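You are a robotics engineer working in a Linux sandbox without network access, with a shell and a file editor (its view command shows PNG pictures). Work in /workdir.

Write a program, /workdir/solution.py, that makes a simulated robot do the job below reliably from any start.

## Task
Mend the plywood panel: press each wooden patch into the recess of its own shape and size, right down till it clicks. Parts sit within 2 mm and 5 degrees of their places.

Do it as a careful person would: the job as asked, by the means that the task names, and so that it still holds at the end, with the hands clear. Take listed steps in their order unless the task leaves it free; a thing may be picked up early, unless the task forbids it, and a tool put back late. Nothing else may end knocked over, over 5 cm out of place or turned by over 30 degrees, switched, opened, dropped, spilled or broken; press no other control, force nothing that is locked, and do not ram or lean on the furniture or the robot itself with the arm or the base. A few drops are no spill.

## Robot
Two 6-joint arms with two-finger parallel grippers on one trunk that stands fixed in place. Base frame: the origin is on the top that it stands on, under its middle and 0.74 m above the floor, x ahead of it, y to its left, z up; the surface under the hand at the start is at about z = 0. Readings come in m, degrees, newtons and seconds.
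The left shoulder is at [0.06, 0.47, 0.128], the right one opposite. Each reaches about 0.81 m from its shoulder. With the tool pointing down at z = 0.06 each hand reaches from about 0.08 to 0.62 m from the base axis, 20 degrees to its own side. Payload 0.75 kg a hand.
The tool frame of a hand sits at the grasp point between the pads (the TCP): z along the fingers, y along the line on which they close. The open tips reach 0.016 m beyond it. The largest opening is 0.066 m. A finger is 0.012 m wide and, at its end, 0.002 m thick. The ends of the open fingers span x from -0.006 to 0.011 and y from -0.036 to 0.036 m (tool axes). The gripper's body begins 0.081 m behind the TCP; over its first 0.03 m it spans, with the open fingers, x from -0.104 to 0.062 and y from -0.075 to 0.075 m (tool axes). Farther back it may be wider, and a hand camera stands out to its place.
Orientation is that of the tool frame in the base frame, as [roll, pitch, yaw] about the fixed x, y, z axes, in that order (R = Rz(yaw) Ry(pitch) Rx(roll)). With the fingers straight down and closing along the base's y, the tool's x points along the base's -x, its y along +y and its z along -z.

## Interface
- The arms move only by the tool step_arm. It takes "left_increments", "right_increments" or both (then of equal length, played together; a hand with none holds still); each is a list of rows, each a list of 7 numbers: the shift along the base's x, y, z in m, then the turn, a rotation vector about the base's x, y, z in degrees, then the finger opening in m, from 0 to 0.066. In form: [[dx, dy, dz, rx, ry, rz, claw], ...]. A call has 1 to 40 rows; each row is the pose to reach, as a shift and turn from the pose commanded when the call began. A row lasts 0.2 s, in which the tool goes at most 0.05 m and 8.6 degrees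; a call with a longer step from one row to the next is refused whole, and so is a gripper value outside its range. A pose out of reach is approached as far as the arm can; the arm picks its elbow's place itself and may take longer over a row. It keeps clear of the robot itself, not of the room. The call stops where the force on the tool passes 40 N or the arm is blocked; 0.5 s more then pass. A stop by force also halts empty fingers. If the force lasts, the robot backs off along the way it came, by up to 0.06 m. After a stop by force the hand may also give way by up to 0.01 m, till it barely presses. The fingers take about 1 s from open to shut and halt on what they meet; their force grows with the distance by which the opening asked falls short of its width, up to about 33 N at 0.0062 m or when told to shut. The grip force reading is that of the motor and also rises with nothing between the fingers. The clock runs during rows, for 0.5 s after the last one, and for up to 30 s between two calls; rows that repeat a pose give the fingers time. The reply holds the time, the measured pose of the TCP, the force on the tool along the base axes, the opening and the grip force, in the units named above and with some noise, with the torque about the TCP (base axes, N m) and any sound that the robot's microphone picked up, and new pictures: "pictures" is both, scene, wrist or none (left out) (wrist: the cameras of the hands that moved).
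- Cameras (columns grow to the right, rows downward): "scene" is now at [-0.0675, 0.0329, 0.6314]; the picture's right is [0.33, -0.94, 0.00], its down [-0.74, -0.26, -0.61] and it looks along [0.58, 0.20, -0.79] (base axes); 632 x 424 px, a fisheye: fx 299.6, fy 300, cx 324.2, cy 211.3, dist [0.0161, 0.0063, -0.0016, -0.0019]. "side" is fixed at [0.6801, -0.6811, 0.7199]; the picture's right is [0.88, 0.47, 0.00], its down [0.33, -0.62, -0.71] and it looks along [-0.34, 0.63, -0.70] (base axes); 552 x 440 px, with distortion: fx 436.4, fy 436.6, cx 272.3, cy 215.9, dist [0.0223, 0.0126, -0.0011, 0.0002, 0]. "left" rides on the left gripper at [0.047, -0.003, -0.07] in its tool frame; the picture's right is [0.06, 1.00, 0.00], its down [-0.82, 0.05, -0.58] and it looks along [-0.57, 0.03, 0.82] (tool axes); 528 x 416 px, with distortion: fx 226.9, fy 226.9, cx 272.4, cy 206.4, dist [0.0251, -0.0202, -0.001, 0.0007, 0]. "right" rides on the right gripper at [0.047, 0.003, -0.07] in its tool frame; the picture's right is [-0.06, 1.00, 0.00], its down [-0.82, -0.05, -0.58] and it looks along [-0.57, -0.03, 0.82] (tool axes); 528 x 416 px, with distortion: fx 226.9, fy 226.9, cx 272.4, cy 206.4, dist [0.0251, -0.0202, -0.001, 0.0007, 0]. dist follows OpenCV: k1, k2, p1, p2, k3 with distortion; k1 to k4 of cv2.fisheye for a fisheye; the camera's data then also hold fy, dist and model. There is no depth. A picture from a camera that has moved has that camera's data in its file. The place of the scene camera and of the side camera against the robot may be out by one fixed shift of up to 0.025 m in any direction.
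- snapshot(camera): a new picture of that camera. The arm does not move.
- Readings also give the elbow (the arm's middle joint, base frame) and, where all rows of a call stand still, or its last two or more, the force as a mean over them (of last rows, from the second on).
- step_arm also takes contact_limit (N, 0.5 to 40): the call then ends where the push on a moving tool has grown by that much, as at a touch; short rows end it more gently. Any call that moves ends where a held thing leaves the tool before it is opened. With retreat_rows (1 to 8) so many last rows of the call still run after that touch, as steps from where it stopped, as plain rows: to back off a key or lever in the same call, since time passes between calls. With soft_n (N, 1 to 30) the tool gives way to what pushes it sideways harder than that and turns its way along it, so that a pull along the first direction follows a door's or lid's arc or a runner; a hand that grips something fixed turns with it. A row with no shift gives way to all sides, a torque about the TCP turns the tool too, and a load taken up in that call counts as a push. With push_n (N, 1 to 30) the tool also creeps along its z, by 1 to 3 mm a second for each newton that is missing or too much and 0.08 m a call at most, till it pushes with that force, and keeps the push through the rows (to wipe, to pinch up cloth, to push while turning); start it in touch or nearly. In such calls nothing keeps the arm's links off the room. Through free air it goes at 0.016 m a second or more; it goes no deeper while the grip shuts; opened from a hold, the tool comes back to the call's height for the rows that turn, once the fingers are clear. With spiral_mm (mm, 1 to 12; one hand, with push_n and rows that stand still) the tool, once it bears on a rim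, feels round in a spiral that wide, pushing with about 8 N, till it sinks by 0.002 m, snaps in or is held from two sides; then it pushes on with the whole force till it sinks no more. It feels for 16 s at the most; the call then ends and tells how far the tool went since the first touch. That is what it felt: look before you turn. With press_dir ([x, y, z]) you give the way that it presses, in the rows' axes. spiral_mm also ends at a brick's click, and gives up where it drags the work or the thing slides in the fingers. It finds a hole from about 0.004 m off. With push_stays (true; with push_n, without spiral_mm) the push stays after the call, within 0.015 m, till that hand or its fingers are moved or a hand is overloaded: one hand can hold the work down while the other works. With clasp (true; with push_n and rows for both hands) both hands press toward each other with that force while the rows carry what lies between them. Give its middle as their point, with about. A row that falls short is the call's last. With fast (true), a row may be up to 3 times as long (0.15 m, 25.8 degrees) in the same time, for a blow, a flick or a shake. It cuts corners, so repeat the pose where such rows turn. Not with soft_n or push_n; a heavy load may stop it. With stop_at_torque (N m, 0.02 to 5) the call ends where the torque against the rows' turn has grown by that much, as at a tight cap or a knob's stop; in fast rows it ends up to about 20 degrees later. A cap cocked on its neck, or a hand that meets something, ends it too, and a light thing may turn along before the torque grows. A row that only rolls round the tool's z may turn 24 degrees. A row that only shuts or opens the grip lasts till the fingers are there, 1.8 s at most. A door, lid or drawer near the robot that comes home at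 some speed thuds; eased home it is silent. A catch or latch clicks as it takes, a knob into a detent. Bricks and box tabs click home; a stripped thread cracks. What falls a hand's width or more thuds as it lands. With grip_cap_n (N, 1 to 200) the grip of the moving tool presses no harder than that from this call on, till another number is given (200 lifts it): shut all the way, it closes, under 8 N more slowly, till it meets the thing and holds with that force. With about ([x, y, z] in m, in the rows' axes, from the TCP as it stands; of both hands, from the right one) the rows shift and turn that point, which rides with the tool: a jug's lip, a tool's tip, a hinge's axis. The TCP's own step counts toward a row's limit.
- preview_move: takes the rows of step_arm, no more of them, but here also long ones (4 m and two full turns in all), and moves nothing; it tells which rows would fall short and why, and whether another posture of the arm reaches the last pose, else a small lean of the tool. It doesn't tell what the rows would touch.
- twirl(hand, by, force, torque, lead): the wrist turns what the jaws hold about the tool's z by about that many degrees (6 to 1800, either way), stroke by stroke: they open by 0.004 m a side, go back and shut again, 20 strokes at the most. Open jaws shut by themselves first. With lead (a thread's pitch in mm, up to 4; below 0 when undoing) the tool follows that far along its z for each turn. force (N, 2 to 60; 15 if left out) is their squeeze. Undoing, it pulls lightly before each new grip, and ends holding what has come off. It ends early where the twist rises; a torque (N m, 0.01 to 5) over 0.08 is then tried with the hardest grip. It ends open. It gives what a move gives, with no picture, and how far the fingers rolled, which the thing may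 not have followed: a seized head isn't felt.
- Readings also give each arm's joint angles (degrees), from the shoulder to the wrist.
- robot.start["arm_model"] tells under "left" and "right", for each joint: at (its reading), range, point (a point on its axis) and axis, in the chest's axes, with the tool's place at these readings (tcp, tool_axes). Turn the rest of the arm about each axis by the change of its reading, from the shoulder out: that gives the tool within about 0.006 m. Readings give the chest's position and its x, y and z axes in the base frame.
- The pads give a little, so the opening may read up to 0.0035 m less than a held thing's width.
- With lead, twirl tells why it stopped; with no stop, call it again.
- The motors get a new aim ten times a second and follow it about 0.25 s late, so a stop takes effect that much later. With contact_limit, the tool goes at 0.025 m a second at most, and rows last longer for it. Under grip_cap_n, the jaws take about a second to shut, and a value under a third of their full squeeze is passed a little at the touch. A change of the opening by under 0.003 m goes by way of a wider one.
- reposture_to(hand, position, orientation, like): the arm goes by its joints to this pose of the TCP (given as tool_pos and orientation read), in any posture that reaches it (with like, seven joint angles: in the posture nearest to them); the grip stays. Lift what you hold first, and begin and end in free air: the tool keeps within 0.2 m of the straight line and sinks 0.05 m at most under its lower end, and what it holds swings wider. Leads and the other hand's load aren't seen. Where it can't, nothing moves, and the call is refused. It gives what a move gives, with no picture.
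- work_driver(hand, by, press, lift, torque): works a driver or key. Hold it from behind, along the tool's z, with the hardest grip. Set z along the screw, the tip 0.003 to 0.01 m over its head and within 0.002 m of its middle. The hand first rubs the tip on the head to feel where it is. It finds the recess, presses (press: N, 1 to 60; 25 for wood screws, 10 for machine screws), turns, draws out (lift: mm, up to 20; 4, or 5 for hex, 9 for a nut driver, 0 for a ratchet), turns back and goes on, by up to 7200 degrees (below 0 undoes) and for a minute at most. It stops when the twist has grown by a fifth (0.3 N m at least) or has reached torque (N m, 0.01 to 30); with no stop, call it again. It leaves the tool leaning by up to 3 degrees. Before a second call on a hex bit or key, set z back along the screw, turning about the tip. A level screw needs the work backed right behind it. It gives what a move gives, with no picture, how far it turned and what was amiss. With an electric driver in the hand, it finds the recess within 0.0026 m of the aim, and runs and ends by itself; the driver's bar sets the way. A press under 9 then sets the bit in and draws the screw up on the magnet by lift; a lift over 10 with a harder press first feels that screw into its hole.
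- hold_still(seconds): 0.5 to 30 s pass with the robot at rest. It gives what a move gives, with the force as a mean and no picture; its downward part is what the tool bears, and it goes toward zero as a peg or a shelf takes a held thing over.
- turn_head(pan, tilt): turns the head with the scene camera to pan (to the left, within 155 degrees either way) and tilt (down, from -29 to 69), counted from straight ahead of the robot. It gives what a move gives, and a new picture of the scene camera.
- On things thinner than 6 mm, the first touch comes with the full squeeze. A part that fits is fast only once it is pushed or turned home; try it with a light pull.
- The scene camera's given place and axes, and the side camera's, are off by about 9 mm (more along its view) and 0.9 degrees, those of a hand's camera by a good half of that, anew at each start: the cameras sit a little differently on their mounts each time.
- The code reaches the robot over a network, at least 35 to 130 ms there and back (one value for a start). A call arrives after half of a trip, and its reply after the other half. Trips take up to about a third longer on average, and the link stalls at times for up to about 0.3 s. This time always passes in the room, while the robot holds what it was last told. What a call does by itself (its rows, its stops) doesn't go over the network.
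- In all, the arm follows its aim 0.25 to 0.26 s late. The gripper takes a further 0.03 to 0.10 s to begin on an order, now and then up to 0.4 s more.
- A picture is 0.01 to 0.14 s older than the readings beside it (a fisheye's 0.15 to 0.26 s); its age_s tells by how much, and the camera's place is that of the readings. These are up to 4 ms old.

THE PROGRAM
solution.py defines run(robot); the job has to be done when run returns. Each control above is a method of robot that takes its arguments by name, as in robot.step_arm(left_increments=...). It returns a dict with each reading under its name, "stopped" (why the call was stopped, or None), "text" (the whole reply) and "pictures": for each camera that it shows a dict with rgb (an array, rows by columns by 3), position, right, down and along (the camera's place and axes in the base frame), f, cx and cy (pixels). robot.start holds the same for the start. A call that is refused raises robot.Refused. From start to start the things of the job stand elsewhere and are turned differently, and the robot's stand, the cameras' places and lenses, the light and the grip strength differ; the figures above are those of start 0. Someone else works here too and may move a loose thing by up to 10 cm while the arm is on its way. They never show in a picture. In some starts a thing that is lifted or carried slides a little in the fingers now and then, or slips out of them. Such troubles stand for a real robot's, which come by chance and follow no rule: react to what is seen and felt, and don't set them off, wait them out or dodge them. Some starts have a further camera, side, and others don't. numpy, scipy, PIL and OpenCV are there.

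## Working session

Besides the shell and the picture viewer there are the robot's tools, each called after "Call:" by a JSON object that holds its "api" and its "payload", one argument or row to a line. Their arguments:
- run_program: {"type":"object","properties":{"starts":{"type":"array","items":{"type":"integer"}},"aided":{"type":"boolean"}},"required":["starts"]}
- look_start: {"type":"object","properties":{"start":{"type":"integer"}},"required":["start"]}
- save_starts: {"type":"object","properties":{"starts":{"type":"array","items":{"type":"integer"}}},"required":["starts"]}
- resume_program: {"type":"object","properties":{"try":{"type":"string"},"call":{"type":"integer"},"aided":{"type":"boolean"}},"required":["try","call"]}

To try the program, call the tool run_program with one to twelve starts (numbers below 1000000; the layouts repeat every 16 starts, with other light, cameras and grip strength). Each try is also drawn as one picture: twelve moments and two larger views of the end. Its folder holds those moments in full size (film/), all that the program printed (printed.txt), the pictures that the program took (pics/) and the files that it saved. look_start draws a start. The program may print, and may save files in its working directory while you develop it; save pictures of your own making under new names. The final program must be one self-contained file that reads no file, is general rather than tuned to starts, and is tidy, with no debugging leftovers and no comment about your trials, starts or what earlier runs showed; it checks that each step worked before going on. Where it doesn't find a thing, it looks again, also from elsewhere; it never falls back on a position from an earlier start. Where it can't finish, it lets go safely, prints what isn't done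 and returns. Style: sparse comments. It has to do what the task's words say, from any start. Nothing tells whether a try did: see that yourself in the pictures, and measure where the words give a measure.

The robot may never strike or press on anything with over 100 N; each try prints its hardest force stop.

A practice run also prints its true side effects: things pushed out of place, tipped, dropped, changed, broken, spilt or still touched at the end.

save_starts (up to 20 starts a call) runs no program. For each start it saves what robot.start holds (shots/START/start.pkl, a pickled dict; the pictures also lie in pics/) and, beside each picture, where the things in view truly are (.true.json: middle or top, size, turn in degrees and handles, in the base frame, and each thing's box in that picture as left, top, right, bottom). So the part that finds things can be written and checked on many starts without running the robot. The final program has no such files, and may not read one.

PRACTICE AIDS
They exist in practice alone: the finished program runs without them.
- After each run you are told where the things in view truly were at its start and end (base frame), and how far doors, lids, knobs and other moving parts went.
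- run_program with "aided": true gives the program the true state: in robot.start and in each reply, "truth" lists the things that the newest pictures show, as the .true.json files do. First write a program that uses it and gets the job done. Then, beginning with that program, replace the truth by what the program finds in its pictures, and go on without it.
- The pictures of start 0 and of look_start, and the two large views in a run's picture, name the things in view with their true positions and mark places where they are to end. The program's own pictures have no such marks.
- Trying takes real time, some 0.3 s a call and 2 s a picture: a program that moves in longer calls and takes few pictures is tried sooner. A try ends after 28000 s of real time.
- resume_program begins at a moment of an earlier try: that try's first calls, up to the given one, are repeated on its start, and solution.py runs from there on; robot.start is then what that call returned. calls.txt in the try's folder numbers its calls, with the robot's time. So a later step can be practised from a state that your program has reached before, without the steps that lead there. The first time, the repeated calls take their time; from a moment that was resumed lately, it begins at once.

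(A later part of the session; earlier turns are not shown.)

Call:
{"api": "run_program", "payload": {
  "starts": [200000,310002,420007,530009,640003,750004,860012,970006,180008,290011,400001,510013]
}}

```text
start 200000: the program ran to its end; ended at 733 s after 473 calls; force stops 0; side effects: none; picture: runs/036_start200000/film.png
truly, at the start (base frame, m): large boat patch middle [0.564, -0.307, 0.008], turned -31.0 degrees; small round patch middle [0.23, -0.389, 0.008], turned -51.0 degrees; small butterfly patch middle [0.275, 0.369, 0.008], turned 8.0 degrees; tiny boat patch middle [0.28, 0.276, 0.008], turned -122.0 degrees; large round patch middle [0.351, 0.288, 0.008], turned -70.0 degrees; medium round patch middle [0.574, -0.389, 0.008], turned 75.0 degrees; small boat patch middle [0.473, -0.365, 0.008], turned -111.0 degrees; medium boat patch middle [0.641, 0.06, 0.008], turned -147.0 degrees; large butterfly patch middle [0.462, 0.292, 0.008], turned 68.0 degrees; plywood panel middle [0.35, -0.08, 0.009], turned -90.0 degrees
truly, at the end (base frame, m): large boat patch middle [0.401, 0.082, 0.02], turned 90.0 degrees; small round patch middle [0.427, -0.022, 0.02], turned -37.0 degrees; small butterfly patch middle [0.389, -0.108, 0.02], turned -90.0 degrees; tiny boat patch middle [0.431, -0.19, 0.02], turned -89.0 degrees; large round patch middle [0.391, -0.268, 0.02], turned -163.0 degrees; medium round patch middle [0.283, 0.106, 0.02], turned 154.0 degrees; small boat patch middle [0.313, 0.008, 0.02], turned -90.0 degrees; medium boat patch middle [0.279, -0.105, 0.02], turned 90.0 degrees; large butterfly patch middle [0.297, -0.232, 0.02], turned 90.0 degrees
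Setback with the medium boat patch: the fingers are not round it
Setback with the tiny boat patch: it does not go into its recess
All patches have clicked into their recesses.

start 310002: the program ran to its end; ended at 660 s after 421 calls; force stops 0; side effects: none; picture: runs/036_start310002/film.png
truly, at the start (base frame, m): large boat patch middle [0.487, -0.401, 0.008], turned -150.0 degrees; small round patch middle [0.295, -0.33, 0.008], turned 66.0 degrees; small butterfly patch middle [0.241, 0.448, 0.008], turned -13.0 degrees; tiny boat patch middle [0.242, 0.282, 0.008], turned -39.0 degrees; large round patch middle [0.331, 0.433, 0.008], turned 176.0 degrees; medium round patch middle [0.457, -0.482, 0.008], turned -12.0 degrees; small boat patch middle [0.344, -0.412, 0.008], turned -114.0 degrees; medium boat patch middle [0.435, 0.401, 0.008], turned 17.0 degrees; large butterfly patch middle [0.484, 0.285, 0.008], turned -8.0 degrees; plywood panel middle [0.35, -0.03, 0.009], turned -90.0 degrees
truly, at the end (base frame, m): large boat patch middle [0.402, 0.132, 0.02], turned -90.0 degrees; small round patch middle [0.428, 0.028, 0.02], turned 117.0 degrees; small butterfly patch middle [0.391, -0.058, 0.02], turned -89.0 degrees; tiny boat patch middle [0.433, -0.14, 0.02], turned -90.0 degrees; large round patch middle [0.393, -0.218, 0.02], turned 59.0 degrees; medium round patch middle [0.284, 0.156, 0.02], turned 100.0 degrees; small boat patch middle [0.314, 0.058, 0.02], turned -90.0 degrees; medium boat patch middle [0.281, -0.055, 0.02], turned -90.0 degrees; large butterfly patch middle [0.299, -0.182, 0.02], turned -90.0 degrees
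Setback with the small round patch: the fingers are not round it
All patches have clicked into their recesses.

start 420007: the program ran to its end; ended at 667 s after 430 calls; force stops 0; side effects: none; picture: runs/036_start420007/film.png
truly, at the start (base frame, m): large boat patch middle [0.435, -0.441, 0.008], turned -84.0 degrees; small round patch middle [0.176, -0.482, 0.008], turned -12.0 degrees; small butterfly patch middle [0.13, 0.357, 0.008], turned -50.0 degrees; tiny boat patch middle [0.276, 0.242, 0.008], turned 70.0 degrees; large round patch middle [0.332, 0.355, 0.008], turned 57.0 degrees; medium round patch middle [0.353, -0.553, 0.008], turned 102.0 degrees; small boat patch middle [0.345, -0.436, 0.008], turned -150.0 degrees; medium boat patch middle [0.59, 0.179, 0.008], turned 25.0 degrees; large butterfly patch middle [0.369, 0.232, 0.008], turned -130.0 degrees; plywood panel middle [0.35, -0.13, 0.009], turned -90.0 degrees
truly, at the end (base frame, m): large boat patch middle [0.403, 0.032, 0.02], turned 90.0 degrees; small round patch middle [0.429, -0.072, 0.02], turned 16.0 degrees; small butterfly patch middle [0.391, -0.158, 0.02], turned 90.0 degrees; tiny boat patch middle [0.433, -0.24, 0.02], turned 90.0 degrees; large round patch middle [0.393, -0.318, 0.02], turned -61.0 degrees; medium round patch middle [0.285, 0.056, 0.02], turned 171.0 degrees; small boat patch middle [0.315, -0.042, 0.02], turned -90.0 degrees; medium boat patch middle [0.281, -0.155, 0.02], turned -90.0 degrees; large butterfly patch middle [0.299, -0.282, 0.02], turned 90.0 degrees; plywood panel middle [0.351, -0.13, 0.009], turned -90.0 degrees
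All patches have clicked into their recesses.

start 530009: the program ran to its end; ended at 715 s after 446 calls; force stops 0; side effects: none; picture: runs/036_start530009/film.png
truly, at the start (base frame, m): large boat patch middle [0.53, -0.326, 0.008], turned -167.0 degrees; small round patch middle [0.209, -0.412, 0.008], turned 1.0 degrees; small butterfly patch middle [0.281, 0.285, 0.008], turned -180.0 degrees; tiny boat patch middle [0.211, 0.211, 0.008], turned -178.0 degrees; large round patch middle [0.36, 0.371, 0.008], turned 153.0 degrees; medium round patch middle [0.385, -0.606, 0.008], turned 129.0 degrees; small boat patch middle [0.421, -0.437, 0.008], turned 5.0 degrees; medium boat patch middle [0.508, 0.247, 0.008], turned -65.0 degrees; large butterfly patch middle [0.328, 0.193, 0.008], turned 69.0 degrees; plywood panel middle [0.3, -0.13, 0.009], turned -90.0 degrees
truly, at the end (base frame, m): large boat patch middle [0.352, 0.032, 0.02], turned -90.0 degrees; small round patch middle [0.378, -0.072, 0.02], turned 42.0 degrees; small butterfly patch middle [0.34, -0.158, 0.02], turned 90.0 degrees; tiny boat patch middle [0.382, -0.24, 0.02], turned 89.0 degrees; large round patch middle [0.342, -0.318, 0.02], turned 21.0 degrees; medium round patch middle [0.234, 0.056, 0.02], turned -147.0 degrees; small boat patch middle [0.264, -0.042, 0.02], turned 91.0 degrees; medium boat patch middle [0.23, -0.155, 0.02], turned -90.0 degrees; large butterfly patch middle [0.248, -0.282, 0.02], turned 90.0 degrees; plywood panel middle [0.3, -0.13, 0.009], turned -90.0 degrees
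Setback with the large boat patch: the fingers are not round it
Setback with the large boat patch: stopped in row 6 (right hand): the held thing left the tool; the commanded pose is now the measured one
Setback with the medium round patch: stopped in row 7 (right hand): the held thing left the tool; the commanded pose is now the measured one
Setback with the medium round patch: it is not where it was seen
All patches have clicked into their recesses.

start 640003: the program ran to its end; ended at 608 s after 371 calls; force stops 0; side effects: none; picture: runs/036_start640003/film.png
truly, at the start (base frame, m): large boat patch middle [0.425, -0.566, 0.008], turned -175.0 degrees; small round patch middle [0.156, -0.38, 0.008], turned 176.0 degrees; small butterfly patch middle [0.198, 0.394, 0.008], turned -29.0 degrees; tiny boat patch middle [0.232, 0.239, 0.008], turned -25.0 degrees; large round patch middle [0.409, 0.283, 0.008], turned -20.0 degrees; medium round patch middle [0.332, -0.591, 0.008], turned 14.0 degrees; small boat patch middle [0.353, -0.42, 0.008], turned 140.0 degrees; medium boat patch middle [0.578, 0.186, 0.008], turned -106.0 degrees; large butterfly patch middle [0.413, 0.2, 0.008], turned -151.0 degrees; plywood panel middle [0.35, -0.13, 0.009], turned -90.0 degrees
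truly, at the end (base frame, m): large boat patch middle [0.402, 0.032, 0.02], turned -90.0 degrees; small round patch middle [0.428, -0.072, 0.02], turned -114.0 degrees; small butterfly patch middle [0.39, -0.158, 0.02], turned -90.0 degrees; tiny boat patch middle [0.432, -0.24, 0.02], turned -91.0 degrees; large round patch middle [0.392, -0.318, 0.02], turned -120.0 degrees; medium round patch middle [0.285, 0.056, 0.02], turned 107.0 degrees; small boat patch middle [0.314, -0.042, 0.02], turned -90.0 degrees; medium boat patch middle [0.28, -0.155, 0.02], turned -90.0 degrees; large butterfly patch middle [0.298, -0.282, 0.02], turned 90.0 degrees; plywood panel middle [0.35, -0.13, 0.009], turned -90.0 degrees
All patches have clicked into their recesses.

start 750004: the program ran to its end; ended at 621 s after 396 calls; force stops 0; side effects: none; picture: runs/036_start750004/film.png
truly, at the start (base frame, m): large boat patch middle [0.484, -0.417, 0.008], turned -16.0 degrees; small round patch middle [0.19, -0.394, 0.008], turned 59.0 degrees; small butterfly patch middle [0.183, 0.337, 0.008], turned 21.0 degrees; tiny boat patch middle [0.074, 0.143, 0.008], turned -80.0 degrees; large round patch middle [0.399, 0.319, 0.008], turned -155.0 degrees; medium round patch middle [0.281, -0.486, 0.008], turned -114.0 degrees; small boat patch middle [0.314, -0.386, 0.008], turned 161.0 degrees; medium boat patch middle [0.476, 0.178, 0.008], turned -118.0 degrees; large butterfly patch middle [0.356, 0.225, 0.008], turned -6.0 degrees; plywood panel middle [0.3, -0.08, 0.009], turned -90.0 degrees
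truly, at the end (base frame, m): large boat patch middle [0.352, 0.082, 0.02], turned 90.0 degrees; small round patch middle [0.378, -0.022, 0.02], turned 86.0 degrees; small butterfly patch middle [0.34, -0.108, 0.02], turned 90.0 degrees; tiny boat patch middle [0.382, -0.19, 0.02], turned -91.0 degrees; large round patch middle [0.342, -0.268, 0.02], turned 117.0 degrees; medium round patch middle [0.234, 0.106, 0.02], turned -15.0 degrees; small boat patch middle [0.264, 0.008, 0.02], turned -90.0 degrees; medium boat patch middle [0.23, -0.105, 0.02], turned 90.0 degrees; large butterfly patch middle [0.248, -0.232, 0.02], turned -90.0 degrees; taped trimmings bundle middle [0.66, -0.6, 0.02], turned -89.0 degrees
Setback with the medium boat patch: the fingers are not round it
All patches have clicked into their recesses.

start 860012: the program ran to its end; ended at 655 s after 418 calls; force stops 0; side effects: none; picture: runs/036_start860012/film.png
truly, at the start (base frame, m): large boat patch middle [0.447, -0.328, 0.008], turned -172.0 degrees; small round patch middle [0.108, -0.344, 0.008], turned 176.0 degrees; small butterfly patch middle [0.337, 0.425, 0.008], turned 36.0 degrees; tiny boat patch middle [0.151, 0.142, 0.008], turned -67.0 degrees; large round patch middle [0.355, 0.319, 0.008], turned -40.0 degrees; medium round patch middle [0.443, -0.446, 0.008], turned 56.0 degrees; small boat patch middle [0.3, -0.338, 0.008], turned 159.0 degrees; medium boat patch middle [0.478, 0.271, 0.008], turned 136.0 degrees; large butterfly patch middle [0.552, 0.144, 0.008], turned 179.0 degrees; plywood panel middle [0.35, -0.03, 0.009], turned -90.0 degrees
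truly, at the end (base frame, m): large boat patch middle [0.402, 0.132, 0.02], turned -90.0 degrees; small round patch middle [0.428, 0.028, 0.02], turned -141.0 degrees; small butterfly patch middle [0.391, -0.058, 0.02], turned -90.0 degrees; tiny boat patch middle [0.433, -0.14, 0.02], turned -89.0 degrees; large round patch middle [0.393, -0.218, 0.02], turned -132.0 degrees; medium round patch middle [0.284, 0.155, 0.02], turned 154.0 degrees; small boat patch middle [0.314, 0.057, 0.02], turned -90.0 degrees; medium boat patch middle [0.281, -0.056, 0.02], turned 90.0 degrees; large butterfly patch middle [0.299, -0.183, 0.02], turned 90.0 degrees
Setback with the small round patch: it has slid in the fingers
All patches have clicked into their recesses.

start 970006: the program ran to its end; ended at 666 s after 428 calls; force stops 0; side effects: none; picture: runs/036_start970006/film.png
truly, at the start (base frame, m): large boat patch middle [0.629, -0.389, 0.008], turned -21.0 degrees; small round patch middle [0.185, -0.447, 0.008], turned 127.0 degrees; small butterfly patch middle [0.256, 0.414, 0.008], turned -156.0 degrees; tiny boat patch middle [0.192, 0.176, 0.008], turned 99.0 degrees; large round patch middle [0.507, 0.247, 0.008], turned -146.0 degrees; medium round patch middle [0.496, -0.569, 0.008], turned 39.0 degrees; small boat patch middle [0.526, -0.413, 0.008], turned 22.0 degrees; medium boat patch middle [0.62, 0.12, 0.008], turned -140.0 degrees; large butterfly patch middle [0.366, 0.277, 0.008], turned -87.0 degrees; plywood panel middle [0.35, -0.13, 0.009], turned -90.0 degrees; taped trimmings bundle middle [0.71, -0.65, 0.02], turned -89.0 degrees
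truly, at the end (base frame, m): large boat patch middle [0.403, 0.031, 0.02], turned 90.0 degrees; small round patch middle [0.428, -0.073, 0.02], turned -119.0 degrees; small butterfly patch middle [0.39, -0.159, 0.02], turned 90.0 degrees; tiny boat patch middle [0.432, -0.241, 0.02], turned 90.0 degrees; large round patch middle [0.392, -0.319, 0.02], turned 103.0 degrees; medium round patch middle [0.285, 0.056, 0.02], turned 118.0 degrees; small boat patch middle [0.314, -0.042, 0.02], turned 90.0 degrees; medium boat patch middle [0.28, -0.155, 0.02], turned 89.0 degrees; large butterfly patch middle [0.298, -0.282, 0.02], turned -90.0 degrees; plywood panel middle [0.35, -0.131, 0.009], turned -90.0 degrees
Setback with the large boat patch: it has slid in the fingers
All patches have clicked into their recesses.

start 180008: the program ran to its end; ended at 590 s after 381 calls; force stops 0; side effects: none; picture: runs/036_start180008/film.png
truly, at the start (base frame, m): large boat patch middle [0.371, -0.398, 0.008], turned 7.0 degrees; small round patch middle [0.228, -0.353, 0.008], turned -89.0 degrees; small butterfly patch middle [0.204, 0.407, 0.008], turned -49.0 degrees; tiny boat patch middle [0.129, 0.293, 0.008], turned -91.0 degrees; large round patch middle [0.331, 0.314, 0.008], turned 174.0 degrees; medium round patch middle [0.486, -0.527, 0.008], turned -101.0 degrees; small boat patch middle [0.141, -0.357, 0.008], turned -112.0 degrees; medium boat patch middle [0.471, 0.343, 0.008], turned 155.0 degrees; large butterfly patch middle [0.238, 0.289, 0.008], turned 134.0 degrees; plywood panel middle [0.3, -0.03, 0.009], turned -90.0 degrees
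truly, at the end (base frame, m): large boat patch middle [0.352, 0.132, 0.02], turned 90.0 degrees; small round patch middle [0.378, 0.028, 0.02], turned -23.0 degrees; small butterfly patch middle [0.34, -0.058, 0.02], turned 90.0 degrees; tiny boat patch middle [0.382, -0.14, 0.02], turned -90.0 degrees; large round patch middle [0.342, -0.218, 0.02], turned 82.0 degrees; medium round patch middle [0.234, 0.156, 0.02], turned 13.0 degrees; small boat patch middle [0.264, 0.058, 0.02], turned 90.0 degrees; medium boat patch middle [0.23, -0.055, 0.02], turned 90.0 degrees; large butterfly patch middle [0.248, -0.182, 0.02], turned 90.0 degrees; taped trimmings bundle middle [0.66, -0.55, 0.02], turned -89.0 degrees
Setback with the large round patch: the fingers are not round it
All patches have clicked into their recesses.

start 290011: the program ran to its end; ended at 604 s after 385 calls; force stops 0; side effects: none; picture: runs/036_start290011/film.png
truly, at the start (base frame, m): large boat patch middle [0.568, -0.25, 0.008], turned 135.0 degrees; small round patch middle [0.151, -0.265, 0.008], turned -82.0 degrees; small butterfly patch middle [0.26, 0.438, 0.008], turned 102.0 degrees; tiny boat patch middle [0.253, 0.312, 0.008], turned 136.0 degrees; large round patch middle [0.441, 0.384, 0.008], turned 177.0 degrees; medium round patch middle [0.358, -0.502, 0.008], turned -107.0 degrees; small boat patch middle [0.319, -0.384, 0.008], turned 94.0 degrees; medium boat patch middle [0.528, 0.26, 0.008], turned -2.0 degrees; large butterfly patch middle [0.358, 0.306, 0.008], turned 116.0 degrees; plywood panel middle [0.3, -0.03, 0.009], turned -90.0 degrees
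truly, at the end (base frame, m): large boat patch middle [0.352, 0.132, 0.02], turned -90.0 degrees; small round patch middle [0.378, 0.028, 0.02], turned -24.0 degrees; small butterfly patch middle [0.34, -0.058, 0.02], turned 91.0 degrees; tiny boat patch middle [0.382, -0.14, 0.02], turned 90.0 degrees; large round patch middle [0.342, -0.218, 0.02], turned 71.0 degrees; medium round patch middle [0.234, 0.156, 0.02], turned -3.0 degrees; small boat patch middle [0.264, 0.058, 0.02], turned 90.0 degrees; medium boat patch middle [0.23, -0.055, 0.02], turned -90.0 degrees; large butterfly patch middle [0.248, -0.182, 0.02], turned 90.0 degrees; taped trimmings bundle middle [0.66, -0.55, 0.02], turned -89.0 degrees
All patches have clicked into their recesses.

start 400001: the program ran to its end; ended at 649 s after 414 calls; force stops 0; side effects: none; picture: runs/036_start400001/film.png
truly, at the start (base frame, m): large boat patch middle [0.524, -0.346, 0.008], turned -51.0 degrees; small round patch middle [0.221, -0.409, 0.008], turned -159.0 degrees; small butterfly patch middle [0.337, 0.427, 0.008], turned 37.0 degrees; tiny boat patch middle [0.185, 0.358, 0.008], turned 178.0 degrees; large round patch middle [0.508, 0.395, 0.008], turned 80.0 degrees; medium round patch middle [0.386, -0.532, 0.008], turned 56.0 degrees; small boat patch middle [0.389, -0.382, 0.008], turned 97.0 degrees; medium boat patch middle [0.562, 0.246, 0.008], turned -178.0 degrees; large butterfly patch middle [0.309, 0.32, 0.008], turned -30.0 degrees; plywood panel middle [0.3, -0.03, 0.009], turned -90.0 degrees
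truly, at the end (base frame, m): large boat patch middle [0.352, 0.131, 0.02], turned 90.0 degrees; small round patch middle [0.378, 0.027, 0.02], turned -87.0 degrees; small butterfly patch middle [0.34, -0.059, 0.02], turned -90.0 degrees; tiny boat patch middle [0.382, -0.141, 0.02], turned 90.0 degrees; large round patch middle [0.342, -0.219, 0.02], turned -26.0 degrees; medium round patch middle [0.234, 0.156, 0.02], turned 179.0 degrees; small boat patch middle [0.264, 0.058, 0.02], turned 90.0 degrees; medium boat patch middle [0.23, -0.055, 0.02], turned 90.0 degrees; large butterfly patch middle [0.248, -0.182, 0.02], turned -90.0 degrees; taped trimmings bundle middle [0.66, -0.55, 0.02], turned -89.0 degrees
All patches have clicked into their recesses.

start 510013: the program ran to its end; ended at 649 s after 382 calls; force stops 0; side effects: none; picture: runs/036_start510013/film.png
truly, at the start (base frame, m): large boat patch middle [0.465, -0.43, 0.008], turned -62.0 degrees; small round patch middle [0.189, -0.519, 0.008], turned 41.0 degrees; small butterfly patch middle [0.312, 0.248, 0.008], turned -66.0 degrees; tiny boat patch middle [0.167, 0.151, 0.008], turned -117.0 degrees; large round patch middle [0.397, 0.319, 0.008], turned -13.0 degrees; medium round patch middle [0.286, -0.413, 0.008], turned -115.0 degrees; small boat patch middle [0.387, -0.447, 0.008], turned 108.0 degrees; medium boat patch middle [0.526, 0.241, 0.008], turned 100.0 degrees; large butterfly patch middle [0.394, 0.214, 0.008], turned -11.0 degrees; plywood panel middle [0.35, -0.13, 0.009], turned -90.0 degrees
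truly, at the end (base frame, m): large boat patch middle [0.402, 0.032, 0.02], turned 90.0 degrees; small round patch middle [0.428, -0.072, 0.02], turned -179.0 degrees; small butterfly patch middle [0.39, -0.158, 0.02], turned -90.0 degrees; tiny boat patch middle [0.432, -0.24, 0.02], turned -90.0 degrees; large round patch middle [0.392, -0.318, 0.02], turned -121.0 degrees; medium round patch middle [0.284, 0.056, 0.02], turned -69.0 degrees; small boat patch middle [0.314, -0.042, 0.02], turned -90.0 degrees; medium boat patch middle [0.28, -0.155, 0.02], turned 90.0 degrees; large butterfly patch middle [0.298, -0.282, 0.02], turned -90.0 degrees; plywood panel middle [0.35, -0.13, 0.009], turned -90.0 degrees
Setback with the tiny boat patch: the fingers are not round it
All patches have clicked into their recesses.
```

```bash
cd /workdir; for d in runs/03[346]_*; do cmp -s solution.py $d/solution.py || echo differs $d; done; cat runs/03[346]_*/printed.txt | sed -E 's/Setback with the [a-z ]+ patch: //; s/stopped in row [0-9]+ \([a-z ]+\): //' | sort | uniq -c; grep -l "left the tool" runs/03[346]_*/printed.txt | wc -l
```

```text
     36 All patches have clicked into their recesses.
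      1 it did not click
      1 it does not go into its recess
      2 it has slid in the fingers
      3 it is not where it was seen
     13 the fingers are not round it
      6 the held thing left the tool; the commanded pose is now the measured one
4
```

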